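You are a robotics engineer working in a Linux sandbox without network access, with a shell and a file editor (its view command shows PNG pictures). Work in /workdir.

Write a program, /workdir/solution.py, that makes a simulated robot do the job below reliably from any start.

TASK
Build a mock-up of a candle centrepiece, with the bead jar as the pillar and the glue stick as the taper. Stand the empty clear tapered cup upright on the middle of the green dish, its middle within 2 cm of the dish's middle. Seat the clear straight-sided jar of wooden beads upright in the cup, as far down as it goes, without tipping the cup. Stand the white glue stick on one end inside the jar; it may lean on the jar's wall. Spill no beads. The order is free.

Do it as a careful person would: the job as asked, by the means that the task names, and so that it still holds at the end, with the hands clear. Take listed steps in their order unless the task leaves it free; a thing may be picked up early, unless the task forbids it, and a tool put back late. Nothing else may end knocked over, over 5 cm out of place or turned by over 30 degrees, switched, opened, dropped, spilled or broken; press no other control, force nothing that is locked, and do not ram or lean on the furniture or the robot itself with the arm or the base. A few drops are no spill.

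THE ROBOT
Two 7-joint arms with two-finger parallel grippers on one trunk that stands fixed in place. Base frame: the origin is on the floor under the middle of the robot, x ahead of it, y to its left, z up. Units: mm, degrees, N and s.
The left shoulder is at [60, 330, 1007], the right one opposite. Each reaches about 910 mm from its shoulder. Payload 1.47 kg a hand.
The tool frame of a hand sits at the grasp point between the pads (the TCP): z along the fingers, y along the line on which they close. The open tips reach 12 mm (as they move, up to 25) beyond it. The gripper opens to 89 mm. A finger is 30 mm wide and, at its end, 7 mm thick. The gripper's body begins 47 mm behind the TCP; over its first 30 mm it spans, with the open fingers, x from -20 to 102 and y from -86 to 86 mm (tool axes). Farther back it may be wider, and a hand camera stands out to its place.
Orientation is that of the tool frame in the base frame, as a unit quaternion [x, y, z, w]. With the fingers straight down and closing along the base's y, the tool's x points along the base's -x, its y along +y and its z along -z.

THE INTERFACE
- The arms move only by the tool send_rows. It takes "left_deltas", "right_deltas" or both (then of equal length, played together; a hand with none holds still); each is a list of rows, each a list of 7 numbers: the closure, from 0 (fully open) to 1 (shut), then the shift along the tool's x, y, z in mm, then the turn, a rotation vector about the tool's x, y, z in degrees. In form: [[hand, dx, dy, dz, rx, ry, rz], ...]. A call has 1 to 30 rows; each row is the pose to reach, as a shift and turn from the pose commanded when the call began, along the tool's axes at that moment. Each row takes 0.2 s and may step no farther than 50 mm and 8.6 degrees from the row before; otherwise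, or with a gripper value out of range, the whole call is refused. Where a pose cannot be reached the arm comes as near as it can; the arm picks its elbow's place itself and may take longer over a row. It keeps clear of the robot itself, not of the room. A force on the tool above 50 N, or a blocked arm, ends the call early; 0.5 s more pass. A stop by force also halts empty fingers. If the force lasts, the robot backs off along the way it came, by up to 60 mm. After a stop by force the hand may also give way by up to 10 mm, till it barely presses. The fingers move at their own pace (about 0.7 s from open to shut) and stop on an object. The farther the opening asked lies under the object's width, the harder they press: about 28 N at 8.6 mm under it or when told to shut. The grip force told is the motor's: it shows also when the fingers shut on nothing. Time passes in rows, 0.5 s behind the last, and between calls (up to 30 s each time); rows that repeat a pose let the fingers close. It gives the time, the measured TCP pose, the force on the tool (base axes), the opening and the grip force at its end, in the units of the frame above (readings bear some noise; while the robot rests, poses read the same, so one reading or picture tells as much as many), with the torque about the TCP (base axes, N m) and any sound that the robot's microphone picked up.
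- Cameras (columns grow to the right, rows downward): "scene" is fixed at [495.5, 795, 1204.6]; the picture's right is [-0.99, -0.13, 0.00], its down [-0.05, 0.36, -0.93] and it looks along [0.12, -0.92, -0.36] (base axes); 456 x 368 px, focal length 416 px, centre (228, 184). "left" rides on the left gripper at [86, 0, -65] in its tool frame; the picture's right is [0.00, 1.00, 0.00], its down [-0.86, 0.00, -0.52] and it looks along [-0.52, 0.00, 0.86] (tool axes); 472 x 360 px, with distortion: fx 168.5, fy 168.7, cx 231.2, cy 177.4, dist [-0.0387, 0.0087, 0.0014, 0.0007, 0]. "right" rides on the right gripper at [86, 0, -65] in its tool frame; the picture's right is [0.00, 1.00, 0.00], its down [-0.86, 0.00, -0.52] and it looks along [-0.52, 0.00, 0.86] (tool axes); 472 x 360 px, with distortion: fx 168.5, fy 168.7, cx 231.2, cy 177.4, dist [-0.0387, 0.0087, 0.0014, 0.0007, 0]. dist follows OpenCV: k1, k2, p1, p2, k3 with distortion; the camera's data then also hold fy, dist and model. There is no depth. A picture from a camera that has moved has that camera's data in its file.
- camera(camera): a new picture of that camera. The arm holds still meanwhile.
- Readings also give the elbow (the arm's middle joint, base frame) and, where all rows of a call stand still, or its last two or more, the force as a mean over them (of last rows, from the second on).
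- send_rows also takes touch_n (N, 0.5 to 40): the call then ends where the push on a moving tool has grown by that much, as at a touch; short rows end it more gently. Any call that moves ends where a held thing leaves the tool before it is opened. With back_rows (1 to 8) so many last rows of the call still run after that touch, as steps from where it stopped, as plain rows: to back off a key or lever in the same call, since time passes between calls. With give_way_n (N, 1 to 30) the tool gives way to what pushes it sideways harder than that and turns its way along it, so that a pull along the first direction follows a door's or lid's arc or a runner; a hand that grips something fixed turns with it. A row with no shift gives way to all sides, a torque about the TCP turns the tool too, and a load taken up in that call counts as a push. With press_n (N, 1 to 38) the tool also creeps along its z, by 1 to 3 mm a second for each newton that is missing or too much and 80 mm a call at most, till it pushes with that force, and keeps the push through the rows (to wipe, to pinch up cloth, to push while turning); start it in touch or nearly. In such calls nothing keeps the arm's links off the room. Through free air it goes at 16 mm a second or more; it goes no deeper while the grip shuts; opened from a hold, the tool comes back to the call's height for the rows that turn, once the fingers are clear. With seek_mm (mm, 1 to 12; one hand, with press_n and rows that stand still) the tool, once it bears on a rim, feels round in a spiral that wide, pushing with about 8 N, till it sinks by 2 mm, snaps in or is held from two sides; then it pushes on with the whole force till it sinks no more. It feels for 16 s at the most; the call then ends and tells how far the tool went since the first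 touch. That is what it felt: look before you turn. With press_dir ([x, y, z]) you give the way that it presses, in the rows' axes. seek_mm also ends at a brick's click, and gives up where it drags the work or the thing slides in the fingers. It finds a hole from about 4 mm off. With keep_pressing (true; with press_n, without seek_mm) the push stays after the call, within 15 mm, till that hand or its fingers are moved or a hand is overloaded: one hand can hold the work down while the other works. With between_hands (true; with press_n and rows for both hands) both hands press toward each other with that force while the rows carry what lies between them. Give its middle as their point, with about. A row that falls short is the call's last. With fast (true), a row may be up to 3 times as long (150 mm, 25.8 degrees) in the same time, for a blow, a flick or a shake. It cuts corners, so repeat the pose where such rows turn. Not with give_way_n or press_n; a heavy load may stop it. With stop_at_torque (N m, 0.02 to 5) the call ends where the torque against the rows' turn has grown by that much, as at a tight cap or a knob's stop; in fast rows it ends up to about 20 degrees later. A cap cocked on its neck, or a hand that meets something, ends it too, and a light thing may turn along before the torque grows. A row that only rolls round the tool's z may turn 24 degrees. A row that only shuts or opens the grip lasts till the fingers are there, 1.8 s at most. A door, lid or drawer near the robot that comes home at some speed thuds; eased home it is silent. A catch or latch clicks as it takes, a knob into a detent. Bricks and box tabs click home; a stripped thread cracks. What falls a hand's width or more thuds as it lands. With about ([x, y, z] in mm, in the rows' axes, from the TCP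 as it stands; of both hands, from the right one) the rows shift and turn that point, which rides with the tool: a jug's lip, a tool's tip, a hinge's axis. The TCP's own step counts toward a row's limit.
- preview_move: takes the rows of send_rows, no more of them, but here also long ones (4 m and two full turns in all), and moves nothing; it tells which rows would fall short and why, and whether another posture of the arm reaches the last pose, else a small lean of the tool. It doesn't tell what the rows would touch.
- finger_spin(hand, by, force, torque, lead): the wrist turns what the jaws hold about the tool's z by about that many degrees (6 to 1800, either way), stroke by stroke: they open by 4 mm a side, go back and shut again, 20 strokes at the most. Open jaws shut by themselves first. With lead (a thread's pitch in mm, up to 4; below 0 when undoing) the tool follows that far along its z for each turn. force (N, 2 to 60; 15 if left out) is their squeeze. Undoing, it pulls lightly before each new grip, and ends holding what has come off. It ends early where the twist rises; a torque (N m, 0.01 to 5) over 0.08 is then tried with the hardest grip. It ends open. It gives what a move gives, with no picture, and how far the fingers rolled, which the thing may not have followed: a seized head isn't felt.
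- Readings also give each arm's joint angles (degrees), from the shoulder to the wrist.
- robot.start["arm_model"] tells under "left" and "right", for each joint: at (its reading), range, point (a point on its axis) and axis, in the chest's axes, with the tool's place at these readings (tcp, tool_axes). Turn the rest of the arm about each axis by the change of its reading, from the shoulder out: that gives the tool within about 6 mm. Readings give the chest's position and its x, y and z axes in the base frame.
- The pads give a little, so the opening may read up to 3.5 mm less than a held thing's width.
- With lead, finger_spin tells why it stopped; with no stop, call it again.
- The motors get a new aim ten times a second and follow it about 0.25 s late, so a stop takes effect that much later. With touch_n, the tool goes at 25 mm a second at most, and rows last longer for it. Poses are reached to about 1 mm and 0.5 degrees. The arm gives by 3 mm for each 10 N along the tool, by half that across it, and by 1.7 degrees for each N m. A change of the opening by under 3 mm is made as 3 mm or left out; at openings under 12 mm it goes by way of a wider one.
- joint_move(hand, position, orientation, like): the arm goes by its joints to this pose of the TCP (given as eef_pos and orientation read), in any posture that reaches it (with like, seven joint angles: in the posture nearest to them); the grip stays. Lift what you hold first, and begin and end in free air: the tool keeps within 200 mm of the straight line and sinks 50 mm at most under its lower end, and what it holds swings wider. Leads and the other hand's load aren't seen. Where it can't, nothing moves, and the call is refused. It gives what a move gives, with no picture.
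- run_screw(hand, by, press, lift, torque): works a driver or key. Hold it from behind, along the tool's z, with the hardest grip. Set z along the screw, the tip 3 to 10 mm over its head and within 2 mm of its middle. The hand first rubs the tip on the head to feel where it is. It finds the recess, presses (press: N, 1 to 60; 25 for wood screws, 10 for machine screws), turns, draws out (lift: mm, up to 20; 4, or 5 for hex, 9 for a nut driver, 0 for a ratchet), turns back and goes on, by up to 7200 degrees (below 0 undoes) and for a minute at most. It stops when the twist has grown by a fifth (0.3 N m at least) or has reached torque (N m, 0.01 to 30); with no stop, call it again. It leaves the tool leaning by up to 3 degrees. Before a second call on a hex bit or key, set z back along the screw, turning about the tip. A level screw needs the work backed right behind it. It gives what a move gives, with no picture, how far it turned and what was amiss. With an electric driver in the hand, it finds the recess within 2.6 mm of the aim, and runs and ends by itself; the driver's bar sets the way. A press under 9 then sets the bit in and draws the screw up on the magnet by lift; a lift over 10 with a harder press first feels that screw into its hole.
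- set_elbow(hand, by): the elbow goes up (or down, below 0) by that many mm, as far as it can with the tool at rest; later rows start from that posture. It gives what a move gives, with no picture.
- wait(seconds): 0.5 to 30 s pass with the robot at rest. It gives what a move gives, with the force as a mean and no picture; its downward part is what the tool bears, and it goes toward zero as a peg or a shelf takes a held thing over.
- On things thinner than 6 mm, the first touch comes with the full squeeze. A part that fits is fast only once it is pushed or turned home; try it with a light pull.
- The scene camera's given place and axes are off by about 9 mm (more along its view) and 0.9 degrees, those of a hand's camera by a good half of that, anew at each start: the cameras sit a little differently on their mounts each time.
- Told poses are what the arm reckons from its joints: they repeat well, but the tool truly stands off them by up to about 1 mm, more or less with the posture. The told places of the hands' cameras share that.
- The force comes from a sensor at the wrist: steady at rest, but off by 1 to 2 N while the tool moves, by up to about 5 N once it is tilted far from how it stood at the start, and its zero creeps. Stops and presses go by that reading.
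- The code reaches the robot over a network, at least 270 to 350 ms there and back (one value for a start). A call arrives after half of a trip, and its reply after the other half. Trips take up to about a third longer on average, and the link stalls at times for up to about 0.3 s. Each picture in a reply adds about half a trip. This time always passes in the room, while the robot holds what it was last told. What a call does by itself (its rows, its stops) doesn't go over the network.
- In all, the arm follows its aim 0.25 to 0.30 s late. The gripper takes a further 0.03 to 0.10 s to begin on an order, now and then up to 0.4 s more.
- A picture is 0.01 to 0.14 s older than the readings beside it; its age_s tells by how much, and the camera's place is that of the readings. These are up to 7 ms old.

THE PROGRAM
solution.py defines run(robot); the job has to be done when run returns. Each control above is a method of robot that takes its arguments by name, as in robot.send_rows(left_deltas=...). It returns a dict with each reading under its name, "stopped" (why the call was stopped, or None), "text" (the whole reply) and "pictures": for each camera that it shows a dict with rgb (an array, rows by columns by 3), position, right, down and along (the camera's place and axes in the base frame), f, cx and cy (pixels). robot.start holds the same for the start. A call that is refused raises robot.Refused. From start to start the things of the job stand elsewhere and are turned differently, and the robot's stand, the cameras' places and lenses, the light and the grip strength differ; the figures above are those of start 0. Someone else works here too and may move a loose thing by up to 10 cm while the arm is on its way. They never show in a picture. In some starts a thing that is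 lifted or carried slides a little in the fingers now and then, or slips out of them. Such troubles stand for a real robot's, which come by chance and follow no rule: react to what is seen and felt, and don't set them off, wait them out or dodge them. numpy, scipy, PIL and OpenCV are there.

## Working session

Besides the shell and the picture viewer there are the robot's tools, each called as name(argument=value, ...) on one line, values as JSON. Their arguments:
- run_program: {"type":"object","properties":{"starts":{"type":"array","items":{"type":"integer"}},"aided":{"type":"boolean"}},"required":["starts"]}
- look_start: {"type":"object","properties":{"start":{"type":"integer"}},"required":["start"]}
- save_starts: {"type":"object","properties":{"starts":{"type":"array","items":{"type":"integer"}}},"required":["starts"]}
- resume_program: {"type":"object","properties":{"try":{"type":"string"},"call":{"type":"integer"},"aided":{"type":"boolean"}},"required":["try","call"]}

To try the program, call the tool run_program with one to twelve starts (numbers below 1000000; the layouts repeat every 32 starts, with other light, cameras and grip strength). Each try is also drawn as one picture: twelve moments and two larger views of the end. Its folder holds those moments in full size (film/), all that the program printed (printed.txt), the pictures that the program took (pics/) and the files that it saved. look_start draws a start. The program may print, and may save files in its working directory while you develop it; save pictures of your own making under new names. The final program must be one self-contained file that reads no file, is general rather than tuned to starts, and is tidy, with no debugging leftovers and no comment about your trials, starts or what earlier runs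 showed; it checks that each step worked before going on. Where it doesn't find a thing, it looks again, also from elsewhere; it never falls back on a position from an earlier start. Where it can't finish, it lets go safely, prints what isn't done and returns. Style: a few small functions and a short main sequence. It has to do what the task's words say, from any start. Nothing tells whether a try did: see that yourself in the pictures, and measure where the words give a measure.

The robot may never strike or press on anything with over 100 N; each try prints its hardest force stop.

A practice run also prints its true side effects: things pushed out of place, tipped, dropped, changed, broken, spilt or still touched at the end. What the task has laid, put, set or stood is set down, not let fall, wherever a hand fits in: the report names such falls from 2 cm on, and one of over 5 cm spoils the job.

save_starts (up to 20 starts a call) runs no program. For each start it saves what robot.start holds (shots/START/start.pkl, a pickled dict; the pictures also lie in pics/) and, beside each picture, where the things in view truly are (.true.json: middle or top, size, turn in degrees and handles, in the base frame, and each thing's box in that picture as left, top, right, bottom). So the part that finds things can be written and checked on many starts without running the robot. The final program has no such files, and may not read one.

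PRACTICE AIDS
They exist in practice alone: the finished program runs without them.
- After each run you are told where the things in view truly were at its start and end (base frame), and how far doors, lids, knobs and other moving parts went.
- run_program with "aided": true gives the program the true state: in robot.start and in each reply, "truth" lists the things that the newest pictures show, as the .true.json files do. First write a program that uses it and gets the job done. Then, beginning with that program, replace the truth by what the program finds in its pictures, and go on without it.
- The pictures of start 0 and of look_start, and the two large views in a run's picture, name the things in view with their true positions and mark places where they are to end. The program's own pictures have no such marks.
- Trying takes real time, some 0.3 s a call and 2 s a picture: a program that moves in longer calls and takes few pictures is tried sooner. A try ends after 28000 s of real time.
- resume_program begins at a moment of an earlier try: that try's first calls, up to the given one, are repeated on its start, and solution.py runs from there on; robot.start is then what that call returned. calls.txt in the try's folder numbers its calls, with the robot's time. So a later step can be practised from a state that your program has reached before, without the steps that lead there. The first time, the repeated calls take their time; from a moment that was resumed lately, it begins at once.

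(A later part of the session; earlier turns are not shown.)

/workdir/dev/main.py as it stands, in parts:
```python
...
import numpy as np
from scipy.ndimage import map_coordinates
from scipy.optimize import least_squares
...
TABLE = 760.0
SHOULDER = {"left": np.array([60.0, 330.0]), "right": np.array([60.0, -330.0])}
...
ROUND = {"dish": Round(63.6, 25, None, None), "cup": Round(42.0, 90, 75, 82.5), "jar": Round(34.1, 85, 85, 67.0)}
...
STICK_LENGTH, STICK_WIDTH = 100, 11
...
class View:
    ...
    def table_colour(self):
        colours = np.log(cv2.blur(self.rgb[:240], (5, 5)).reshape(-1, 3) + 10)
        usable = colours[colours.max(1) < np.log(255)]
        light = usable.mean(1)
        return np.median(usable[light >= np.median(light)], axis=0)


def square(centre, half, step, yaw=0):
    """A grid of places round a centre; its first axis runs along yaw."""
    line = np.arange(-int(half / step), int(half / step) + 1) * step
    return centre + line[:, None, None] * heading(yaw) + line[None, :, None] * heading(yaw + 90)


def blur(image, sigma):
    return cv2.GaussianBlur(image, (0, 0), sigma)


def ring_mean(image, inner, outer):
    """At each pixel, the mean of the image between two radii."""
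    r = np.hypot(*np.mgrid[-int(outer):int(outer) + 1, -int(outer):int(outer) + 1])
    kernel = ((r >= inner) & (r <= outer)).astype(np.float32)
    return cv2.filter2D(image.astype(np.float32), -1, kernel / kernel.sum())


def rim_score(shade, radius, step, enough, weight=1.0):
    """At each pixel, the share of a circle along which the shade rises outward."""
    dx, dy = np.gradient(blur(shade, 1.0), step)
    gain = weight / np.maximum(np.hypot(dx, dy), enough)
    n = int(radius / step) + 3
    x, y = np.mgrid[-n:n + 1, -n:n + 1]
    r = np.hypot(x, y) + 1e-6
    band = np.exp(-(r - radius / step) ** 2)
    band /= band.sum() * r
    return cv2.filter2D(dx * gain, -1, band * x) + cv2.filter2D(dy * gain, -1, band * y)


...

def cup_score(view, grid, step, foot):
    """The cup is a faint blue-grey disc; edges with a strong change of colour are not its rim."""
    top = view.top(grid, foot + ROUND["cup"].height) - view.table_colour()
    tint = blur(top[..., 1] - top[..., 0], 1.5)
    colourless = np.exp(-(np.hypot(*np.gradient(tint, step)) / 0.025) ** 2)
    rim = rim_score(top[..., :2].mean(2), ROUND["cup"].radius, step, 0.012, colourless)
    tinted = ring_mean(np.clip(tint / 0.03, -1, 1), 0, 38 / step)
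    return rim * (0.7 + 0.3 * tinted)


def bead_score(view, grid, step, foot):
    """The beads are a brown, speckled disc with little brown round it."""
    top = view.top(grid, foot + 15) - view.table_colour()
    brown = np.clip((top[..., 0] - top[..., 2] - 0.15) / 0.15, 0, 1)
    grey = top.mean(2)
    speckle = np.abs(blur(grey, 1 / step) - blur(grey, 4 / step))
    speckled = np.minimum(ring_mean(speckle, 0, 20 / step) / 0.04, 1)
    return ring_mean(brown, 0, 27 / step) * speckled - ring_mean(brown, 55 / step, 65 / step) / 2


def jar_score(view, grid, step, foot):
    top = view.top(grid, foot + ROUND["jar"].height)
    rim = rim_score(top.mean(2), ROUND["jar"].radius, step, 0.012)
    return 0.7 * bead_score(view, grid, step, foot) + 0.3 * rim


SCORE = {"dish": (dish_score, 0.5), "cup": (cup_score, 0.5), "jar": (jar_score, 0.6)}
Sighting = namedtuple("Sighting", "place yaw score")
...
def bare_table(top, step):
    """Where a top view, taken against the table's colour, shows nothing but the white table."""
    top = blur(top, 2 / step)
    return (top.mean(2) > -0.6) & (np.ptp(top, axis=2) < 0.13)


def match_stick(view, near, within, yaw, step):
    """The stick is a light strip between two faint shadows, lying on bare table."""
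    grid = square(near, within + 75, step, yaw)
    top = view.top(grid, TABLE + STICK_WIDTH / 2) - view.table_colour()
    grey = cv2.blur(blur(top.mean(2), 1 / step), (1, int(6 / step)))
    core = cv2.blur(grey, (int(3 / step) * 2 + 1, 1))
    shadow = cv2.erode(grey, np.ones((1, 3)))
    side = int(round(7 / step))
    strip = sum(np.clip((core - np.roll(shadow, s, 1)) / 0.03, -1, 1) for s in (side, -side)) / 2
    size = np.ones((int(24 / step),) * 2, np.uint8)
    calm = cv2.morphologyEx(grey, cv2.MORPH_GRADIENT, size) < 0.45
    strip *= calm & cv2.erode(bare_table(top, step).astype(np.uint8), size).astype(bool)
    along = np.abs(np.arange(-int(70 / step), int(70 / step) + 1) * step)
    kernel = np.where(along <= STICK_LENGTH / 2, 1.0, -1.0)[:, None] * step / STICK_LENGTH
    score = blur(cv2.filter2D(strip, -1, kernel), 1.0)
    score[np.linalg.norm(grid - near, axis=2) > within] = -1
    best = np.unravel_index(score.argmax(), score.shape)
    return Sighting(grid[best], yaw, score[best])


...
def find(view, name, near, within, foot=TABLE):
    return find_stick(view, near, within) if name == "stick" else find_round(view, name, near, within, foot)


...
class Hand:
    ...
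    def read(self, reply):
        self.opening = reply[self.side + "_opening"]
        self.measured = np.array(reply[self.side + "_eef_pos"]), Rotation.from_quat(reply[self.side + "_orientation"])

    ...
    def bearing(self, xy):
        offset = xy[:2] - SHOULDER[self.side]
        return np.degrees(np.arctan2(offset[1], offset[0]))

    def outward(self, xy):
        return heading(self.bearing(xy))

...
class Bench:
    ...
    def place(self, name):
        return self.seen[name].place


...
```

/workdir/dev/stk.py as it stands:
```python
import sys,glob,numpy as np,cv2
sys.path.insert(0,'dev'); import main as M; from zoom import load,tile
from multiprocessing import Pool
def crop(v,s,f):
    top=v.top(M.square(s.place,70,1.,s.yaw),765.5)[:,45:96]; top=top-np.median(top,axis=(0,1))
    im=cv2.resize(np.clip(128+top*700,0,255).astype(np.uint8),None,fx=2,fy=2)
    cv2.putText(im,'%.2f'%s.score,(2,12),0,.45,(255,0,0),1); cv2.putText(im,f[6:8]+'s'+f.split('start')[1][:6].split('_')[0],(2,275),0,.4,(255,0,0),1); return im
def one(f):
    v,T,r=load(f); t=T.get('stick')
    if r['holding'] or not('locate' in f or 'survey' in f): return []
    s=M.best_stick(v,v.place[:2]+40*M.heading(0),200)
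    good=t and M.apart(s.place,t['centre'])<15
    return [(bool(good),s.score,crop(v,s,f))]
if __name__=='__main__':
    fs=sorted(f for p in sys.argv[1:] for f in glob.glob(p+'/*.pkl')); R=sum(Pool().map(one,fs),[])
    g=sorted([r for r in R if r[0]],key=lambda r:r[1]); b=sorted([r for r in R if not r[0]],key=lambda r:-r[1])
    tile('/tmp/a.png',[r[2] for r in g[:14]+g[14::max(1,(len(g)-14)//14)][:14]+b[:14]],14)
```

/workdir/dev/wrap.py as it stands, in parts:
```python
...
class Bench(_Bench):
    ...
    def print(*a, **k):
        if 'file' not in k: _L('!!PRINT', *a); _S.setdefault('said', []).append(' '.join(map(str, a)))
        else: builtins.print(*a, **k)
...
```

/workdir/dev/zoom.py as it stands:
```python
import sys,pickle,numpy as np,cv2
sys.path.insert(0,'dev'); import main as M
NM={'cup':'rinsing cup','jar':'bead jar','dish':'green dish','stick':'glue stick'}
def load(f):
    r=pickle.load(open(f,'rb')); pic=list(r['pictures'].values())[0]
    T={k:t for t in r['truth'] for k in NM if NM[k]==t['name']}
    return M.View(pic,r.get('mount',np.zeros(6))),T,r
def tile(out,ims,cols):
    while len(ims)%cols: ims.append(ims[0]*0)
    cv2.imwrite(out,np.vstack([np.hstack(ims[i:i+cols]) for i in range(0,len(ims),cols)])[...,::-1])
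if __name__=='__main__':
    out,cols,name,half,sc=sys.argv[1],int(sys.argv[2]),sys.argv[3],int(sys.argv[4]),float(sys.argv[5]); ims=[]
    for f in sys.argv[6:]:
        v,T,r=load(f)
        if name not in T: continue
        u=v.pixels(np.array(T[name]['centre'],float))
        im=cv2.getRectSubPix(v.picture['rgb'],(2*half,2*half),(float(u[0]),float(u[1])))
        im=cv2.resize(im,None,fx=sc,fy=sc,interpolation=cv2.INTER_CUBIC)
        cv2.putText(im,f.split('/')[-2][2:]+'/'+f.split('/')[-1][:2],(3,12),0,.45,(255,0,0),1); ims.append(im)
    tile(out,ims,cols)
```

View /tmp/a.png

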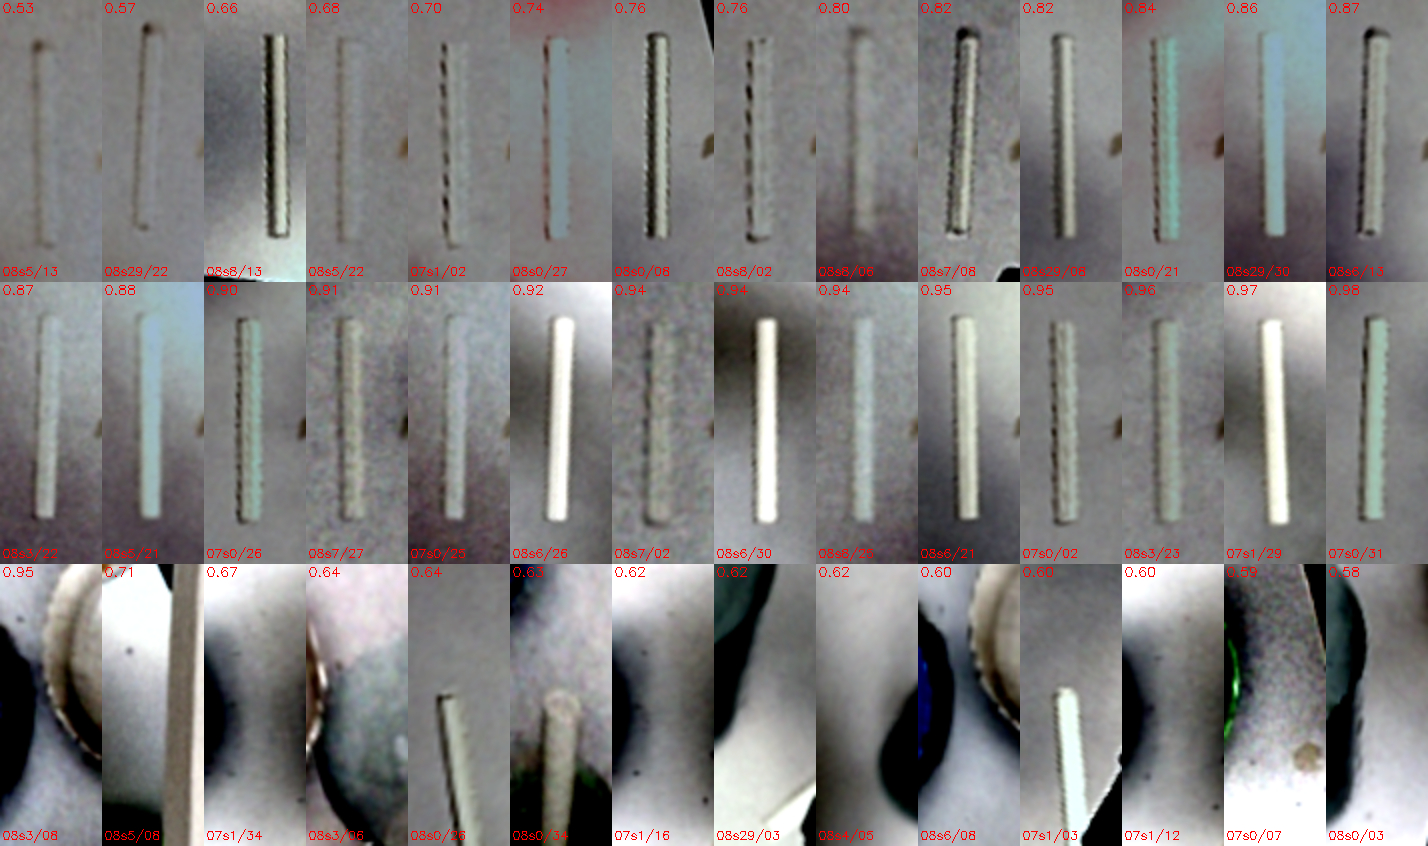

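```bash
cd /workdir && cat > dev/ed.py <<'E'
import re
class Ed:
    def __init__(s,f='/workdir/dev/main.py'): s.f=f; s.s=open(f).read()
    def rep(s,a,b,all=False):
        assert s.s.count(a)>=1,a
        assert all or s.s.count(a)==1,('many',a)
        s.s=s.s.replace(a,b)
    def func(s,name,new):
        m=re.search(r'^def %s\(.*?(?=\n\n\n|\Z)'%name,s.s,re.S|re.M)
        if not new: s.s=s.s[:m.start()]+s.s[m.end()+3:]
        else: s.s=s.s[:m.start()]+new.strip('\n')+s.s[m.end():]
    def save(s): open(s.f,'w').write(s.s.rstrip('\n')+'\n')
E
cp dev/main.py dev/main_008.py
python3 - <<'E'
import sys; sys.path.insert(0,'/workdir/dev'); from ed import Ed
e=Ed()
e.func('rim_score','''
def rim_score(shade, radius, step, enough, hidden=None):
    """At each pixel, the share of a circle along which an edge runs, best with the lighter side outward."""
    shown = np.ones(shade.shape) if hidden is None else 1.0 - cv2.dilate(hidden.astype(np.uint8), np.ones((5, 5)))
    dx, dy = np.gradient(blur(shade, 1.0), step)
    gain = shown / np.maximum(np.hypot(dx, dy), enough)
    dx, dy = dx * gain, dy * gain
    n = int(radius / step) + 3
    x, y = np.mgrid[-n:n + 1, -n:n + 1]
    band, angle = np.exp(-(np.hypot(x, y) - radius / step) ** 2), np.arctan2(y, x)
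    terms = [(dx, np.cos(angle)), (dy, np.sin(angle)),
             (dx * dx - dy * dy, np.cos(2 * angle)), (2 * dx * dy, np.sin(2 * angle))]
    found = sum(cv2.filter2D(image, -1, band * wave) for image, wave in terms) / 2
    return found / np.maximum(cv2.filter2D(shown, -1, band), 0.75 * band.sum())
''')
e.func('cup_score','''
def cup_score(view, grid, step, foot):
    """The cup is a faint blue-grey disc; the outline of a dish is not its rim."""
    top = view.top(grid, foot + ROUND["cup"].height) - view.table_colour()
    tint = blur(top[..., 1] - top[..., 0], 1.0)
    coloured = tint > 0.11
    outline = cv2.morphologyEx(coloured.astype(np.uint8), cv2.MORPH_GRADIENT, np.ones((3, 3))) > 0
    rim = rim_score(top[..., :2].mean(2), ROUND["cup"].radius, step, 0.008, outline | (top.mean(2) < -1.1))
    if foot > TABLE:
        return rim
    return rim * (0.6 + 0.4 * ring_mean(np.where(coloured, -1, np.clip(tint / 0.015, -1, 1)), 0, 38 / step))
''')
e.func('bead_score','''
def bead_score(view, grid, step, foot):
    """The beads are a brown, speckled disc with little brown round it."""
    top = view.top(grid, foot + 15) - view.table_colour()
    brown = np.clip((top[..., 0] - top[..., 2] - 0.15) / 0.15, 0, 1)
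    grey = top.mean(2)
    speckle = np.minimum(np.abs(blur(grey, 1 / step) - blur(grey, 4 / step)) / 0.04, 1)
    speckled = np.minimum(ring_mean(speckle, 0, 20 / step) / 0.6, 1)
    return ring_mean(brown, 0, 27 / step) * speckled - ring_mean(brown, 55 / step, 65 / step) / 2
''')
e.func('jar_score','''
def jar_rim_score(view, grid, step, foot):
    grey = (view.top(grid, foot + ROUND["jar"].height) - view.table_colour()).mean(2)
    return rim_score(grey, ROUND["jar"].radius, step, 0.008, grey < -1.1)


def jar_score(view, grid, step, foot):
    return 0.6 * bead_score(view, grid, step, foot) + 0.4 * jar_rim_score(view, grid, step, foot)


def nest_score(view, grid, step, foot):
    """From straight above, the jar in the cup is a disc of beads and their mirror images, on green."""
    top = view.top(grid, foot + ROUND["jar"].height) - view.table_colour()
    brown = np.clip((top[..., 0] - top[..., 1]) / 0.05, 0, 1)
    return ring_mean(brown, 0, 32 / step) - ring_mean(brown, 33 / step, 40 / step)
''')
e.rep('"jar": (jar_score, 0.6)}','"jar": (jar_score, 0.6), "nest": (nest_score, 0.5)}')
e.func('match_stick','''
def match_stick(view, near, within, yaw, step):
    """The stick is a light strip between two faint but sharp edges, lying on bare table."""
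    grid = square(near, within + 75, step, yaw)
    top = view.top(grid, TABLE + STICK_WIDTH / 2) - view.table_colour()
    grey = cv2.GaussianBlur(top.mean(2), (0, 0), 0.7, sigmaY=2 / step)
    slope = np.gradient(grey, step, axis=1)
    slope -= cv2.GaussianBlur(np.clip(slope, -0.02, 0.02), (0, 0), 6 / step, sigmaY=0.1)
    edge = np.clip(slope / 0.004, -1, 1) * cv2.erode(bare_table(top, step).astype(np.uint8), np.ones((3, 5)))
    along = np.abs(np.arange(-int(64 / step), int(64 / step) + 1) * step)
    kernel = np.where(along <= STICK_LENGTH / 2, 1.0, -1.0)[:, None] * step / STICK_LENGTH
    line = cv2.filter2D(edge, -1, kernel)
    side = int(4.5 / step + 0.5)
    rise, fall = np.roll(line, side, 1), -np.roll(line, -side, 1)
    score = blur((rise + fall) / 4 + np.minimum(rise, fall) / 2, 0.7)
    score[np.linalg.norm(grid - near, axis=2) > within] = -1
    best = np.unravel_index(score.argmax(), score.shape)
    return Sighting(grid[best], yaw, score[best])
''')
e.save()
E
export OMP_NUM_THREADS=1; for n in cup jar nest stick; do echo "-- $n"; python3 dev/evf.py $n 'runs/00[78]_*'; done
```

```text
-- cup
absent bring_round.locate            n 14 | false max 0.23 (07s1/18) 
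absent bring_round.pick_round        n 25 | false max 0.24 (08s29/24) 
bring_round.jar_into_cup             n 10 true min 0.46 (08s4/17) p10 0.48 med 0.60 err [ 0.2 -0. ] sd [0.7 1.4] max 2.2 | false max 0.55 (08s8/21) BEATEN 1
bring_round.locate d45               n 11 true min 0.80 (08s29/12) p10 0.87 med 0.95 err [-0.1  0.3] sd [0.7 0.5] max 2.0 | false max 0.42 (07s1/09) 
bring_round.pick_round d0            n  9 true min 0.44 (08s29/14) p10 0.49 med 0.59 err [1.8 1.7] sd [1.7 2. ] max 5.8 | false max 0.63 (08s4/10) 
bring_round.pick_round d45           n 11 true min 0.85 (08s6/09) p10 0.87 med 0.93 err [0.1 0.1] sd [0.6 0.5] max 1.4 | false max 0.70 (08s29/13) 
bring_round.pick_round d90           n  1 true min 0.51 (08s3/09) p10 0.51 med 0.51 err [0. 0.] sd [0. 0.] max 0.0 | false max 0.17 (08s3/09) 
inspect.locate                       n 11 true min 0.73 (08s8/12) p10 0.74 med 0.79 err [-0.6  0.3] sd [0.8 0.8] max 2.0 | false max 0.56 (08s8/16) 
inspect.locate absent                n  9 | false max 0.51 (08s29/07) 
survey                               n 28 true min 0.37 (08s3/02) p10 0.49 med 0.65 err [-0.9  0.4] sd [1.5 1.4] max 4.0 | false max 0.40 (08s29/02) 
-- jar
absent bring_round.locate            n 10 | false max 0.39 (08s29/12) 
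absent bring_round.pick_round        n 19 | false max 0.31 (08s29/13) 
bring_round.locate d45               n 14 true min 0.94 (07s1/18) p10 0.95 med 0.99 err [-0.9  0.5] sd [0.8 0.7] max 2.2 | false max 0.46 (08s3/14) 
bring_round.pick_round d0            n 11 true min 0.85 (08s8/19) p10 0.86 med 0.91 err [0.2 0.2] sd [0.6 0.7] max 1.4 | false max 0.43 (08s6/15) 
bring_round.pick_round d45           n 15 true min 0.58 (08s3/10) p10 0.94 med 0.98 err [-1.5  1. ] sd [0.9 1.3] max 6.0 | false max 0.51 (08s3/15) 
survey                               n 17 true min 0.66 (08s29/02) p10 0.69 med 0.82 err [-0.1 -0.5] sd [1.8 2. ] max 6.3 | false max 0.62 (08s6/06) 
-- nest
bring_round.inspect absent           n  2 | false max 0.00 (07s0/17) 
inspect                              n 24 true min 0.75 (07s0/24) p10 0.76 med 0.85 err [-0.4  0.2] sd [0.9 0.8] max 2.2 | false max -9.00 (07s0/24) 
inspect absent                       n  5 | false max 0.00 (07s1/17) 
inspect.locate                       n  7 true min 0.75 (07s0/23) p10 0.76 med 0.78 err [ 0.5 -0.4] sd [0.6 1.2] max 2.2 | false max -9.00 (07s0/23) 
inspect.locate absent                n  7 | false max 0.01 (07s0/07) 
-- stick
absent                               n 46 | false max 0.65 (08s0/19) 
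bring_round.locate                   n  3 true min 0.43 (08s29/08) p10 0.43 med 0.43 err [ 9.1 -0.8] sd [0. 0.] max 9.1 | false max 0.79 (07s0/11) 
bring_stick.locate                   n 24 true min 0.79 (08s0/27) p10 0.83 med 0.92 err [-1.1  0.8] sd [0.7 1.6] max 3.9 | false max 0.00 (07s0/25) 
inspect.locate                       n  1 | false max 0.57 (08s0/23) 
survey                               n 25 true min 0.75 (07s0/06) p10 0.76 med 0.87 err [-0.9  0.4] sd [1.5 3.5] max 7.2 | false max 0.91 (08s29/03) 
```

```bash
cd /workdir && export OMP_NUM_THREADS=1; python3 dev/stk.py 'runs/00[78]_*'
```

```text
(no output)
```

View /tmp/a.png

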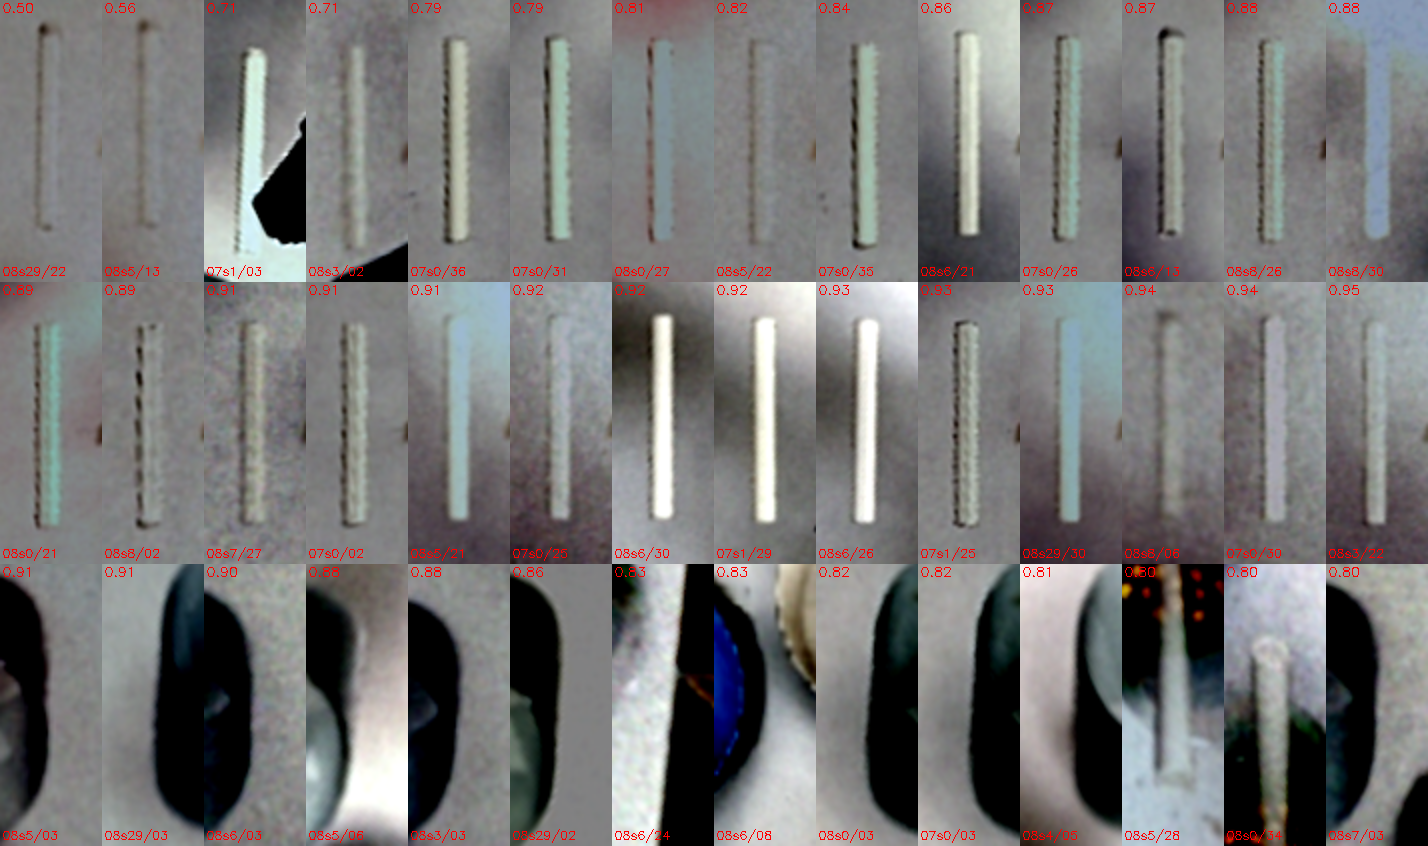

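```bash
cd /workdir && python3 - <<'E'
import sys; sys.path.insert(0,'/workdir/dev'); from ed import Ed
e=Ed()
e.func('match_stick','''
def match_stick(view, near, within, yaw, step):
    """The stick is a light strip between two faint but sharp edges, with bare table on either side."""
    grid = square(near, within + 75, step, yaw)
    top = view.top(grid, TABLE + STICK_WIDTH / 2) - view.table_colour()
    grey = cv2.GaussianBlur(top.mean(2), (0, 0), 0.7, sigmaY=2 / step)
    slope = np.gradient(grey, step, axis=1)
    slope -= median_filter(slope, (1, int(12 / step) * 2 + 1))
    edge = np.clip(slope / 0.004, -1, 1) * cv2.erode(bare_table(top, step).astype(np.uint8), np.ones((3, 5)))
    along = np.abs(np.arange(-int(64 / step), int(64 / step) + 1) * step)
    kernel = np.where(along <= STICK_LENGTH / 2, 1.0, -1.0)[:, None] * step / STICK_LENGTH
    line = cv2.filter2D(edge, -1, kernel)
    side, beyond = round(4.6 / step), round(11 / step)
    rise, fall = np.roll(line, side, 1), -np.roll(line, -side, 1)
    uneven = cv2.blur(np.abs(np.roll(grey, beyond, 1) - np.roll(grey, -beyond, 1)), (1, int(60 / step)))
    score = blur((rise + fall) / 4 + np.minimum(rise, fall) / 2 - 3 * np.maximum(uneven - 0.06, 0), 0.7)
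    score[np.linalg.norm(grid - near, axis=2) > within] = -1
    best = np.unravel_index(score.argmax(), score.shape)
    return Sighting(grid[best], yaw, score[best])
''')
e.rep('import map_coordinates','import map_coordinates, median_filter')
e.save()
E
export OMP_NUM_THREADS=1; python3 dev/stk.py 'runs/00[78]_*';  python3 dev/evf.py stick 'runs/00[78]_*'
```

```text
absent                               n 46 | false max 0.61 (08s4/08) 
bring_round.locate                   n  3 true min 0.30 (08s29/08) p10 0.30 med 0.32 err [-5.3 -3.3] sd [0.9 5.4] max 11.6 | false max 0.00 (07s0/11) 
bring_stick.locate                   n 24 true min 0.82 (08s0/27) p10 0.85 med 0.93 err [-1.1  1.1] sd [0.9 2. ] max 5.1 | false max 0.00 (07s0/25) 
inspect.locate                       n  1 | false max 0.46 (08s0/23) 
survey                               n 25 true min 0.44 (08s3/06) p10 0.76 med 0.91 err [-1.   0.8] sd [1.3 3.1] max 7.2 | false max 0.79 (08s7/03) 
```

View /tmp/a.png

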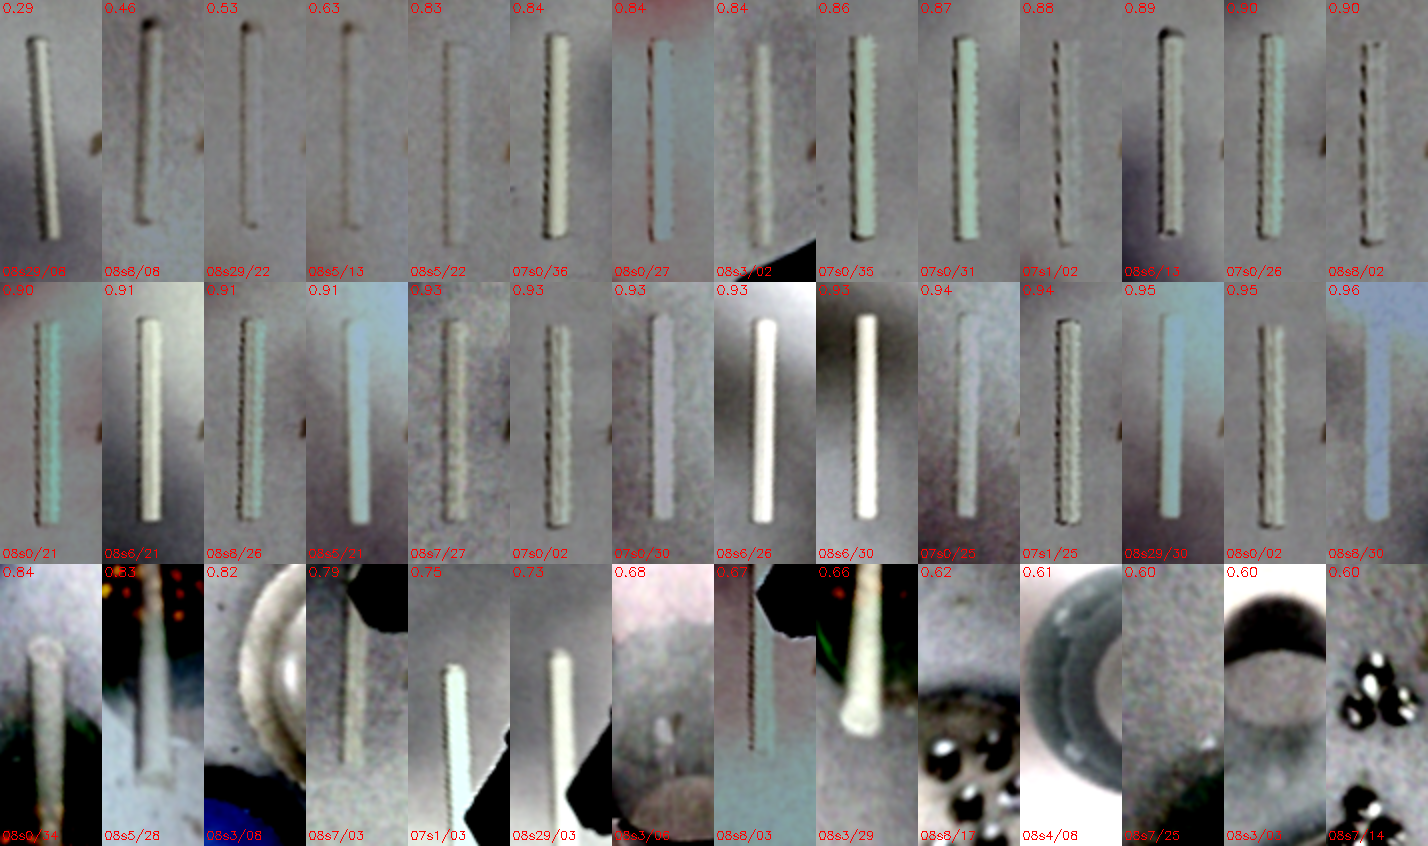

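```bash
cd /workdir && python3 - <<'E'
import sys; sys.path.insert(0,'/workdir/dev'); from ed import Ed
e=Ed()
e.func('match_stick','''
def match_stick(view, near, within, yaw, step):
    """The stick is a light strip between two faint but sharp edges, with bare table on either side."""
    grid = square(near, within + 75, step, yaw)
    top = view.top(grid, TABLE + STICK_WIDTH / 2) - view.table_colour()
    grey = cv2.GaussianBlur(top.mean(2), (0, 0), 0.7, sigmaY=2 / step)
    slope = np.gradient(grey, step, axis=1)
    slope -= median_filter(slope, (1, int(12 / step) * 2 + 1))
    grain = blur(np.minimum(np.abs(slope), 0.01), 20 / step)
    edge = np.clip(slope / (0.001 + 2 * grain), -1, 1)
    edge *= cv2.erode(bare_table(top, step).astype(np.uint8), np.ones((3, 5)))
    along = np.abs(np.arange(-int(64 / step), int(64 / step) + 1) * step)
    kernel = np.where(along <= STICK_LENGTH / 2, 1.0, -1.0)[:, None] * step / STICK_LENGTH
    line = cv2.filter2D(edge, -1, kernel)
    sides, beyond = [round(half / step) for half in (3.2, 5.2)], round(11 / step)
    rise, fall = (np.max([sign * np.roll(line, sign * side, 1) for side in sides], axis=0) for sign in (1, -1))
    uneven = cv2.blur(np.abs(np.roll(grey, beyond, 1) - np.roll(grey, -beyond, 1)), (1, int(60 / step)))
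    score = blur((rise + fall) / 4 + np.minimum(rise, fall) / 2 - 3 * np.maximum(uneven - 0.06, 0), 0.7)
    score[np.linalg.norm(grid - near, axis=2) > within] = -1
    best = np.unravel_index(score.argmax(), score.shape)
    return Sighting(grid[best], yaw, score[best])
''')
e.save()
E
export OMP_NUM_THREADS=1; python3 dev/stk.py 'runs/00[78]_*';  python3 dev/evf.py stick 'runs/00[78]_*'
```

```text
absent                               n 46 | false max 0.46 (08s4/08) 
bring_round.locate                   n  3 true min 0.91 (07s0/11) p10 0.92 med 0.94 err [-2.   1.7] sd [0.  0.5] max 2.8 | false max 0.00 (07s0/11) 
bring_stick.locate                   n 24 true min 0.74 (08s5/22) p10 0.91 med 0.98 err [-1.1  0.9] sd [0.6 1.8] max 4.5 | false max 0.00 (07s0/25) 
inspect.locate                       n  1 | false max 0.36 (08s0/23) 
survey                               n 25 true min 0.69 (08s5/06) p10 0.83 med 0.98 err [-0.9 -0.6] sd [1.1 3.3] max 6.1 | false max 0.76 (08s7/03) 
```

View /tmp/a.png

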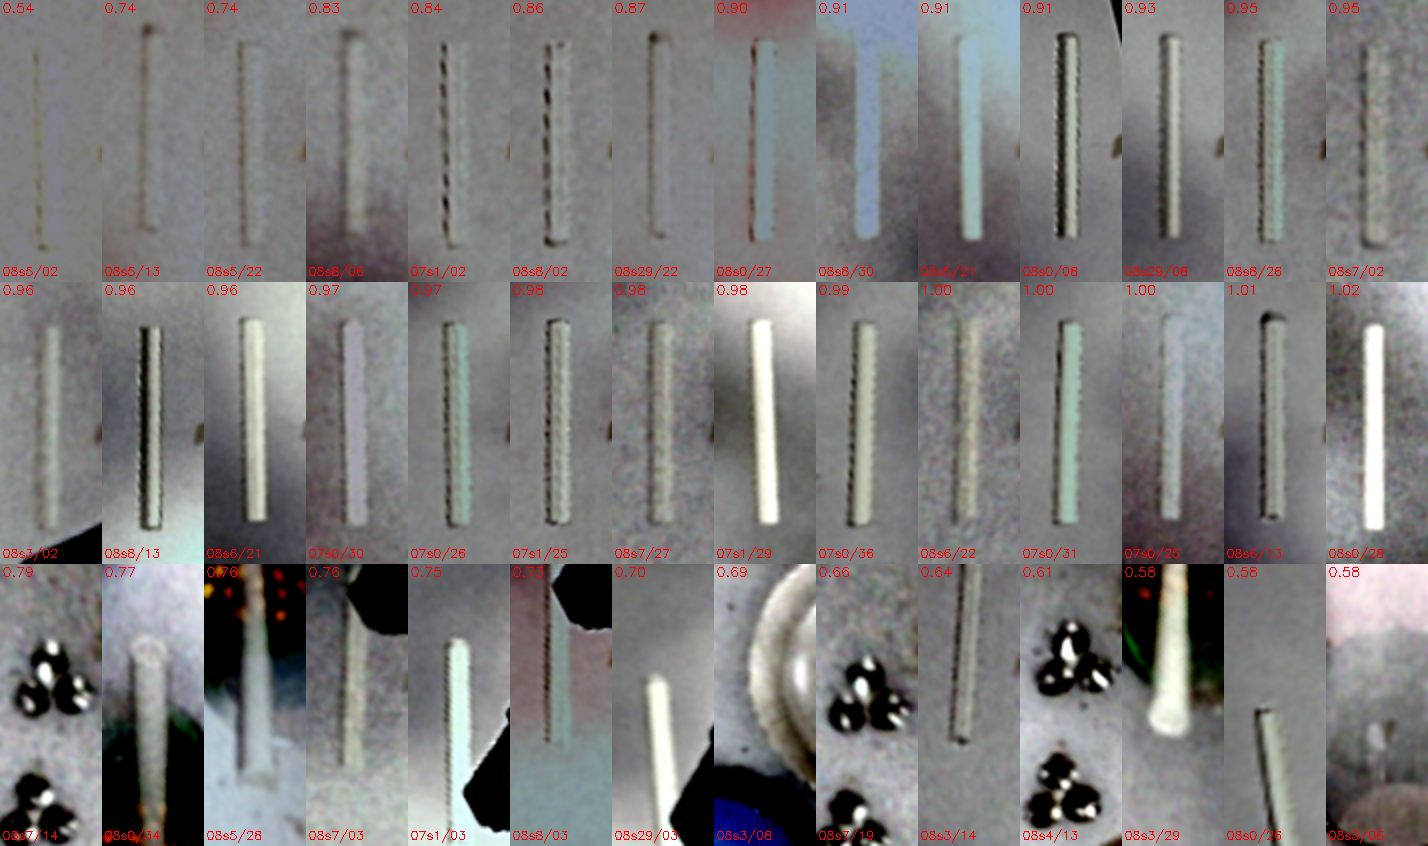

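```bash
cd /workdir && python3 - <<'E'
import sys; sys.path.insert(0,'/workdir/dev'); from ed import Ed
e=Ed()
e.rep('''    uneven = cv2.blur(np.abs(np.roll(grey, beyond, 1) - np.roll(grey, -beyond, 1)), (1, int(60 / step)))
    score = blur((rise + fall) / 4 + np.minimum(rise, fall) / 2 - 3 * np.maximum(uneven - 0.06, 0), 0.7)
''','''    uneven = sum(np.abs(np.roll(grey, beyond, axis) - np.roll(grey, -beyond, axis)) for axis in (0, 1))
    uneven = cv2.blur(np.minimum(uneven, 0.4), (3, int(70 / step)))
    score = blur((rise + fall) / 4 + np.minimum(rise, fall) / 2 - 3 * np.maximum(uneven - 0.09, 0), 0.7)
''')
e.rep('''def whiteness(''','''def jar_in_hand(before, now, hand, stood):
    """The held jar's foot, from the TCP, and its outward lean. It stood at that place in the earlier view."""
    beads = before.top(square(stood, 20, 1.0), TABLE + 20).mean(2)
    grid, foot = square(hand.place[:2], 55, 1.0), hand.place[2] - ROUND["jar"].grasp_height
    matches = {sunk: cv2.matchTemplate(now.top(grid, foot - sunk + 20).mean(2), beads, cv2.TM_CCOEFF_NORMED)
               for sunk in range(-2, 21, 2)}
    sunk = max(matches, key=lambda s: matches[s].max())
    low = grid[20:-20, 20:-20].reshape(-1, 2)[matches[sunk].argmax()]
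    rim = jar_rim_score(now, grid, 1.0, foot - sunk)[40:-40, 40:-40]
    high = grid[40:-40, 40:-40].reshape(-1, 2)[rim.argmax()]
    lean = np.degrees(np.arctan2((low - high) @ hand.outward(low), ROUND["jar"].height - 20))
    return low - hand.place[:2], sunk, lean, high - hand.place[:2], matches[sunk].max(), rim.max()


def whiteness(''')
e.save()
E
cat > dev/inh.py <<'E'
import sys,glob,numpy as np
sys.path.insert(0,'dev'); import main as M; from zoom import load
from scipy.spatial.transform import Rotation
class H:
    def __init__(s,r,f): s.place=r['arm'][0]; s.sh=M.SHOULDER['left' if '_l_' in f else 'right']
    def outward(s,xy): d=xy[:2]-s.sh; return d/np.hypot(*d)
for d in sorted(f for p in sys.argv[1:] for f in glob.glob(p)):
    ref=None
    for f in sorted(glob.glob(d+'/*.pkl')):
        if 'jar_into' not in f: continue
        v,T,r=load(f); h=H(r,f); t=T['jar']; c=np.array(t['centre']); o=h.outward(h.place)
        if r['arm'][0][2]<850: ref=v; s=M.find(v,'jar',h.place[:2],15); stood=s.place; continue
        low,sunk,lean,high,m,rs=M.jar_in_hand(ref,v,h,stood)
        print(d[-9:],f.split('/')[-1][:2],'low %.1f high %.1f sunk %d lean %.1f match %.2f rim %.2f side %.1f| true out %.1f sunk %.1f tilt %d'%(low@o,high@o,sunk,lean,m,rs,low[0]*o[1]-low[1]*o[0],(c[:2]-h.place[:2])@o,h.place[2]-42.5-c[2],t['tilt']))
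E
export OMP_NUM_THREADS=1; python3 dev/inh.py 'runs/00[78]_*'; python3 dev/evf.py stick 'runs/00[78]_*'
```

```text
07_start0 21 low 15.6 high 6.0 sunk 18 lean 8.5 match 0.27 rim 0.58 side -13.9| true out 1.5 sunk 0.1 tilt 1
07_start0 22 low 7.6 high 2.9 sunk -2 lean 4.6 match 0.26 rim 0.76 side -18.7| true out 1.6 sunk -0.5 tilt 1
07_start1 21 low 1.9 high 1.5 sunk -2 lean 0.3 match 0.47 rim 0.73 side -0.7| true out 0.9 sunk -0.6 tilt 0
07_start1 22 low -3.5 high 6.2 sunk 18 lean -8.5 match 0.31 rim 0.86 side -3.6| true out 0.9 sunk 0.3 tilt 0
08_start0 17 low 17.2 high 4.8 sunk 20 lean 11.0 match 0.25 rim 0.66 side -14.0| true out 2.5 sunk 0.3 tilt 1
08_start0 18 low 26.8 high 3.4 sunk 8 lean 20.0 match 0.26 rim 0.84 side -16.2| true out 2.6 sunk 0.2 tilt 0
8_start29 26 low 13.4 high 7.2 sunk 20 lean 5.5 match 0.42 rim 0.52 side -4.1| true out 3.3 sunk 0.0 tilt 0
8_start29 27 low 31.0 high 3.0 sunk 6 lean 23.3 match 0.36 rim 0.78 side -0.5| true out 1.6 sunk 4.3 tilt 3
08_start3 18 low 9.2 high -0.2 sunk -2 lean 8.3 match 0.44 rim 0.41 side -9.2| true out 0.8 sunk -0.8 tilt 2
08_start3 19 low 16.6 high 15.1 sunk 4 lean 2.7 match 0.46 rim 0.50 side -30.2| true out -0.4 sunk 0.2 tilt 2
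08_start4 17 low 12.0 high -1.4 sunk 20 lean 11.9 match 0.25 rim 0.44 side 14.3| true out 0.3 sunk 9.5 tilt 5
08_start4 18 low 14.2 high 12.7 sunk 2 lean 1.4 match 0.35 rim 0.55 side 4.2| true out -0.5 sunk 11.2 tilt 6
08_start5 17 low 1.3 high 0.4 sunk 0 lean 0.8 match 0.60 rim 0.41 side 0.4| true out 1.4 sunk -0.2 tilt 0
08_start5 18 low 22.2 high 6.5 sunk 20 lean 13.9 match 0.35 rim 0.83 side -10.3| true out 1.5 sunk -0.5 tilt 0
08_start6 17 low 4.3 high 3.1 sunk 20 lean 1.1 match 0.23 rim 0.56 side 1.1| true out -0.4 sunk 1.3 tilt 0
08_start6 18 low 24.1 high 1.0 sunk 6 lean 20.1 match 0.22 rim 0.90 side -21.9| true out 0.7 sunk 1.1 tilt 0
08_start7 23 low 19.2 high 2.7 sunk 14 lean 14.4 match 0.25 rim 0.57 side -13.2| true out 0.5 sunk -0.4 tilt 1
08_start7 24 low 10.3 high 4.3 sunk -2 lean 5.2 match 0.34 rim 0.49 side -4.4| true out 0.5 sunk 0.0 tilt 1
08_start8 21 low 3.2 high 2.0 sunk -2 lean 1.1 match 0.78 rim 0.37 side 3.1| true out 1.8 sunk 0.0 tilt 0
08_start8 22 low 15.9 high 16.3 sunk -2 lean 0.5 match 0.36 rim 0.50 side -18.9| true out 0.6 sunk 0.9 tilt 0
absent                               n 46 | false max 0.42 (07s0/14) 
bring_round.locate                   n  3 true min 0.91 (07s0/11) p10 0.92 med 0.94 err [-2.   1.7] sd [0.  0.5] max 2.8 | false max 0.00 (07s0/11) 
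bring_stick.locate                   n 24 true min 0.74 (08s5/22) p10 0.91 med 0.98 err [-1.1  0.9] sd [0.6 1.8] max 4.5 | false max 0.00 (07s0/25) 
inspect.locate                       n  1 | false max 0.36 (08s0/23) 
survey                               n 25 true min 0.54 (08s5/02) p10 0.78 med 0.97 err [-1.  -0.6] sd [1.1 3.2] max 6.1 | false max 0.75 (08s7/03) 
```

```bash
cd /workdir && python3 - <<'E'
import sys; sys.path.insert(0,'/workdir/dev'); from ed import Ed
e=Ed()
e.func('jar_in_hand','''
def jar_in_hand(before, now, hand, stood):
    """The held jar's foot, from the TCP, and its outward lean. It stood at that place in the earlier view."""
    beads = before.top(square(stood, 22, 1.0, hand.bearing(stood)), TABLE + 20).mean(2)
    grid, foot = square(hand.place[:2], 55, 1.0, hand.bearing(hand.place)), hand.place[2] - ROUND["jar"].grasp_height
    matches = {sunk: cv2.matchTemplate(now.top(grid, foot - sunk + 20).mean(2)[18:-18, 30:-30], beads, cv2.TM_CCOEFF_NORMED)
               for sunk in range(-2, 21, 2)}
    sunk = max(matches, key=lambda s: matches[s].max())
    low = grid[40:-40, 52:-52].reshape(-1, 2)[matches[sunk].argmax()]
    rim = jar_rim_score(now, grid, 1.0, foot - sunk)[40:-40, 54:-54]
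    high = grid[40:-40, 54:-54].reshape(-1, 2)[rim.argmax()]
    lean = np.degrees(np.arctan2((low - high) @ hand.outward(low), ROUND["jar"].height - 20))
    return low - hand.place[:2], sunk, lean, high - hand.place[:2], matches[sunk].max(), rim.max()
''')
e.save()
E
sed -i 's/^    def outward(s,xy).*/&\n    def bearing(s,xy): d=xy[:2]-s.sh; return np.degrees(np.arctan2(d[1],d[0]))/' dev/inh.py; python3 dev/inh.py 'runs/00[78]_*'; python3 dev/zoom.py /tmp/a.png 6 jar 75 1.8 runs/008_start{4,29,6,7,8,3}/*jar_into*.pkl
```

```text
07_start0 21 low 2.0 high 2.0 sunk 0 lean 0.0 match 0.47 rim 0.67 side -0.0| true out 1.5 sunk 0.1 tilt 1
07_start0 22 low 2.0 high 2.0 sunk 0 lean 0.0 match 0.51 rim 0.82 side -0.0| true out 1.6 sunk -0.5 tilt 1
07_start1 21 low 2.0 high 2.0 sunk -2 lean -0.0 match 0.64 rim 0.72 side -0.0| true out 0.9 sunk -0.6 tilt 0
07_start1 22 low 2.0 high 2.0 sunk -2 lean 0.0 match 0.71 rim 0.77 side 0.0| true out 0.9 sunk 0.3 tilt 0
08_start0 17 low 3.0 high 3.0 sunk -2 lean 0.0 match 0.62 rim 0.67 side -1.0| true out 2.5 sunk 0.3 tilt 1
08_start0 18 low 3.0 high 4.0 sunk -2 lean -0.9 match 0.69 rim 0.78 side -1.0| true out 2.6 sunk 0.2 tilt 0
8_start29 26 low 10.0 high 2.0 sunk -2 lean 7.0 match 0.70 rim 0.35 side -2.0| true out 3.3 sunk 0.0 tilt 0
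8_start29 27 low 11.0 high 4.0 sunk 4 lean 6.2 match 0.71 rim 0.74 side -2.0| true out 1.6 sunk 4.3 tilt 3
08_start3 18 low 15.0 high 1.0 sunk 4 lean 12.2 match 0.35 rim 0.40 side -3.0| true out 0.8 sunk -0.8 tilt 2
08_start3 19 low 15.0 high 5.0 sunk 20 lean 8.8 match 0.19 rim 0.71 side -2.0| true out -0.4 sunk 0.2 tilt 2
08_start4 17 low 3.0 high -2.0 sunk 14 lean 4.4 match 0.54 rim 0.58 side 0.0| true out 0.3 sunk 9.5 tilt 5
08_start4 18 low 3.0 high 11.0 sunk 14 lean -7.0 match 0.60 rim 0.50 side -0.0| true out -0.5 sunk 11.2 tilt 6
08_start5 17 low 1.0 high 1.0 sunk 2 lean 0.0 match 0.74 rim 0.41 side 0.0| true out 1.4 sunk -0.2 tilt 0
08_start5 18 low 2.0 high 1.0 sunk -2 lean 0.9 match 0.66 rim 0.48 side -1.0| true out 1.5 sunk -0.5 tilt 0
08_start6 17 low 0.0 high 0.0 sunk 2 lean 0.0 match 0.48 rim 0.56 side -0.0| true out -0.4 sunk 1.3 tilt 0
08_start6 18 low 0.0 high -0.0 sunk 0 lean 0.0 match 0.58 rim 0.85 side 0.0| true out 0.7 sunk 1.1 tilt 0
08_start7 23 low 1.0 high -0.0 sunk -2 lean 0.9 match 0.47 rim 0.45 side -0.0| true out 0.5 sunk -0.4 tilt 1
08_start7 24 low 1.0 high 2.0 sunk 0 lean -0.9 match 0.58 rim 0.46 side -0.0| true out 0.5 sunk 0.0 tilt 1
08_start8 21 low 3.0 high 2.0 sunk 0 lean 0.9 match 0.82 rim 0.37 side 3.0| true out 1.8 sunk 0.0 tilt 0
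08_start8 22 low 2.0 high 4.0 sunk 0 lean -1.8 match 0.69 rim 0.39 side -0.0| true out 0.6 sunk 0.9 tilt 0
```

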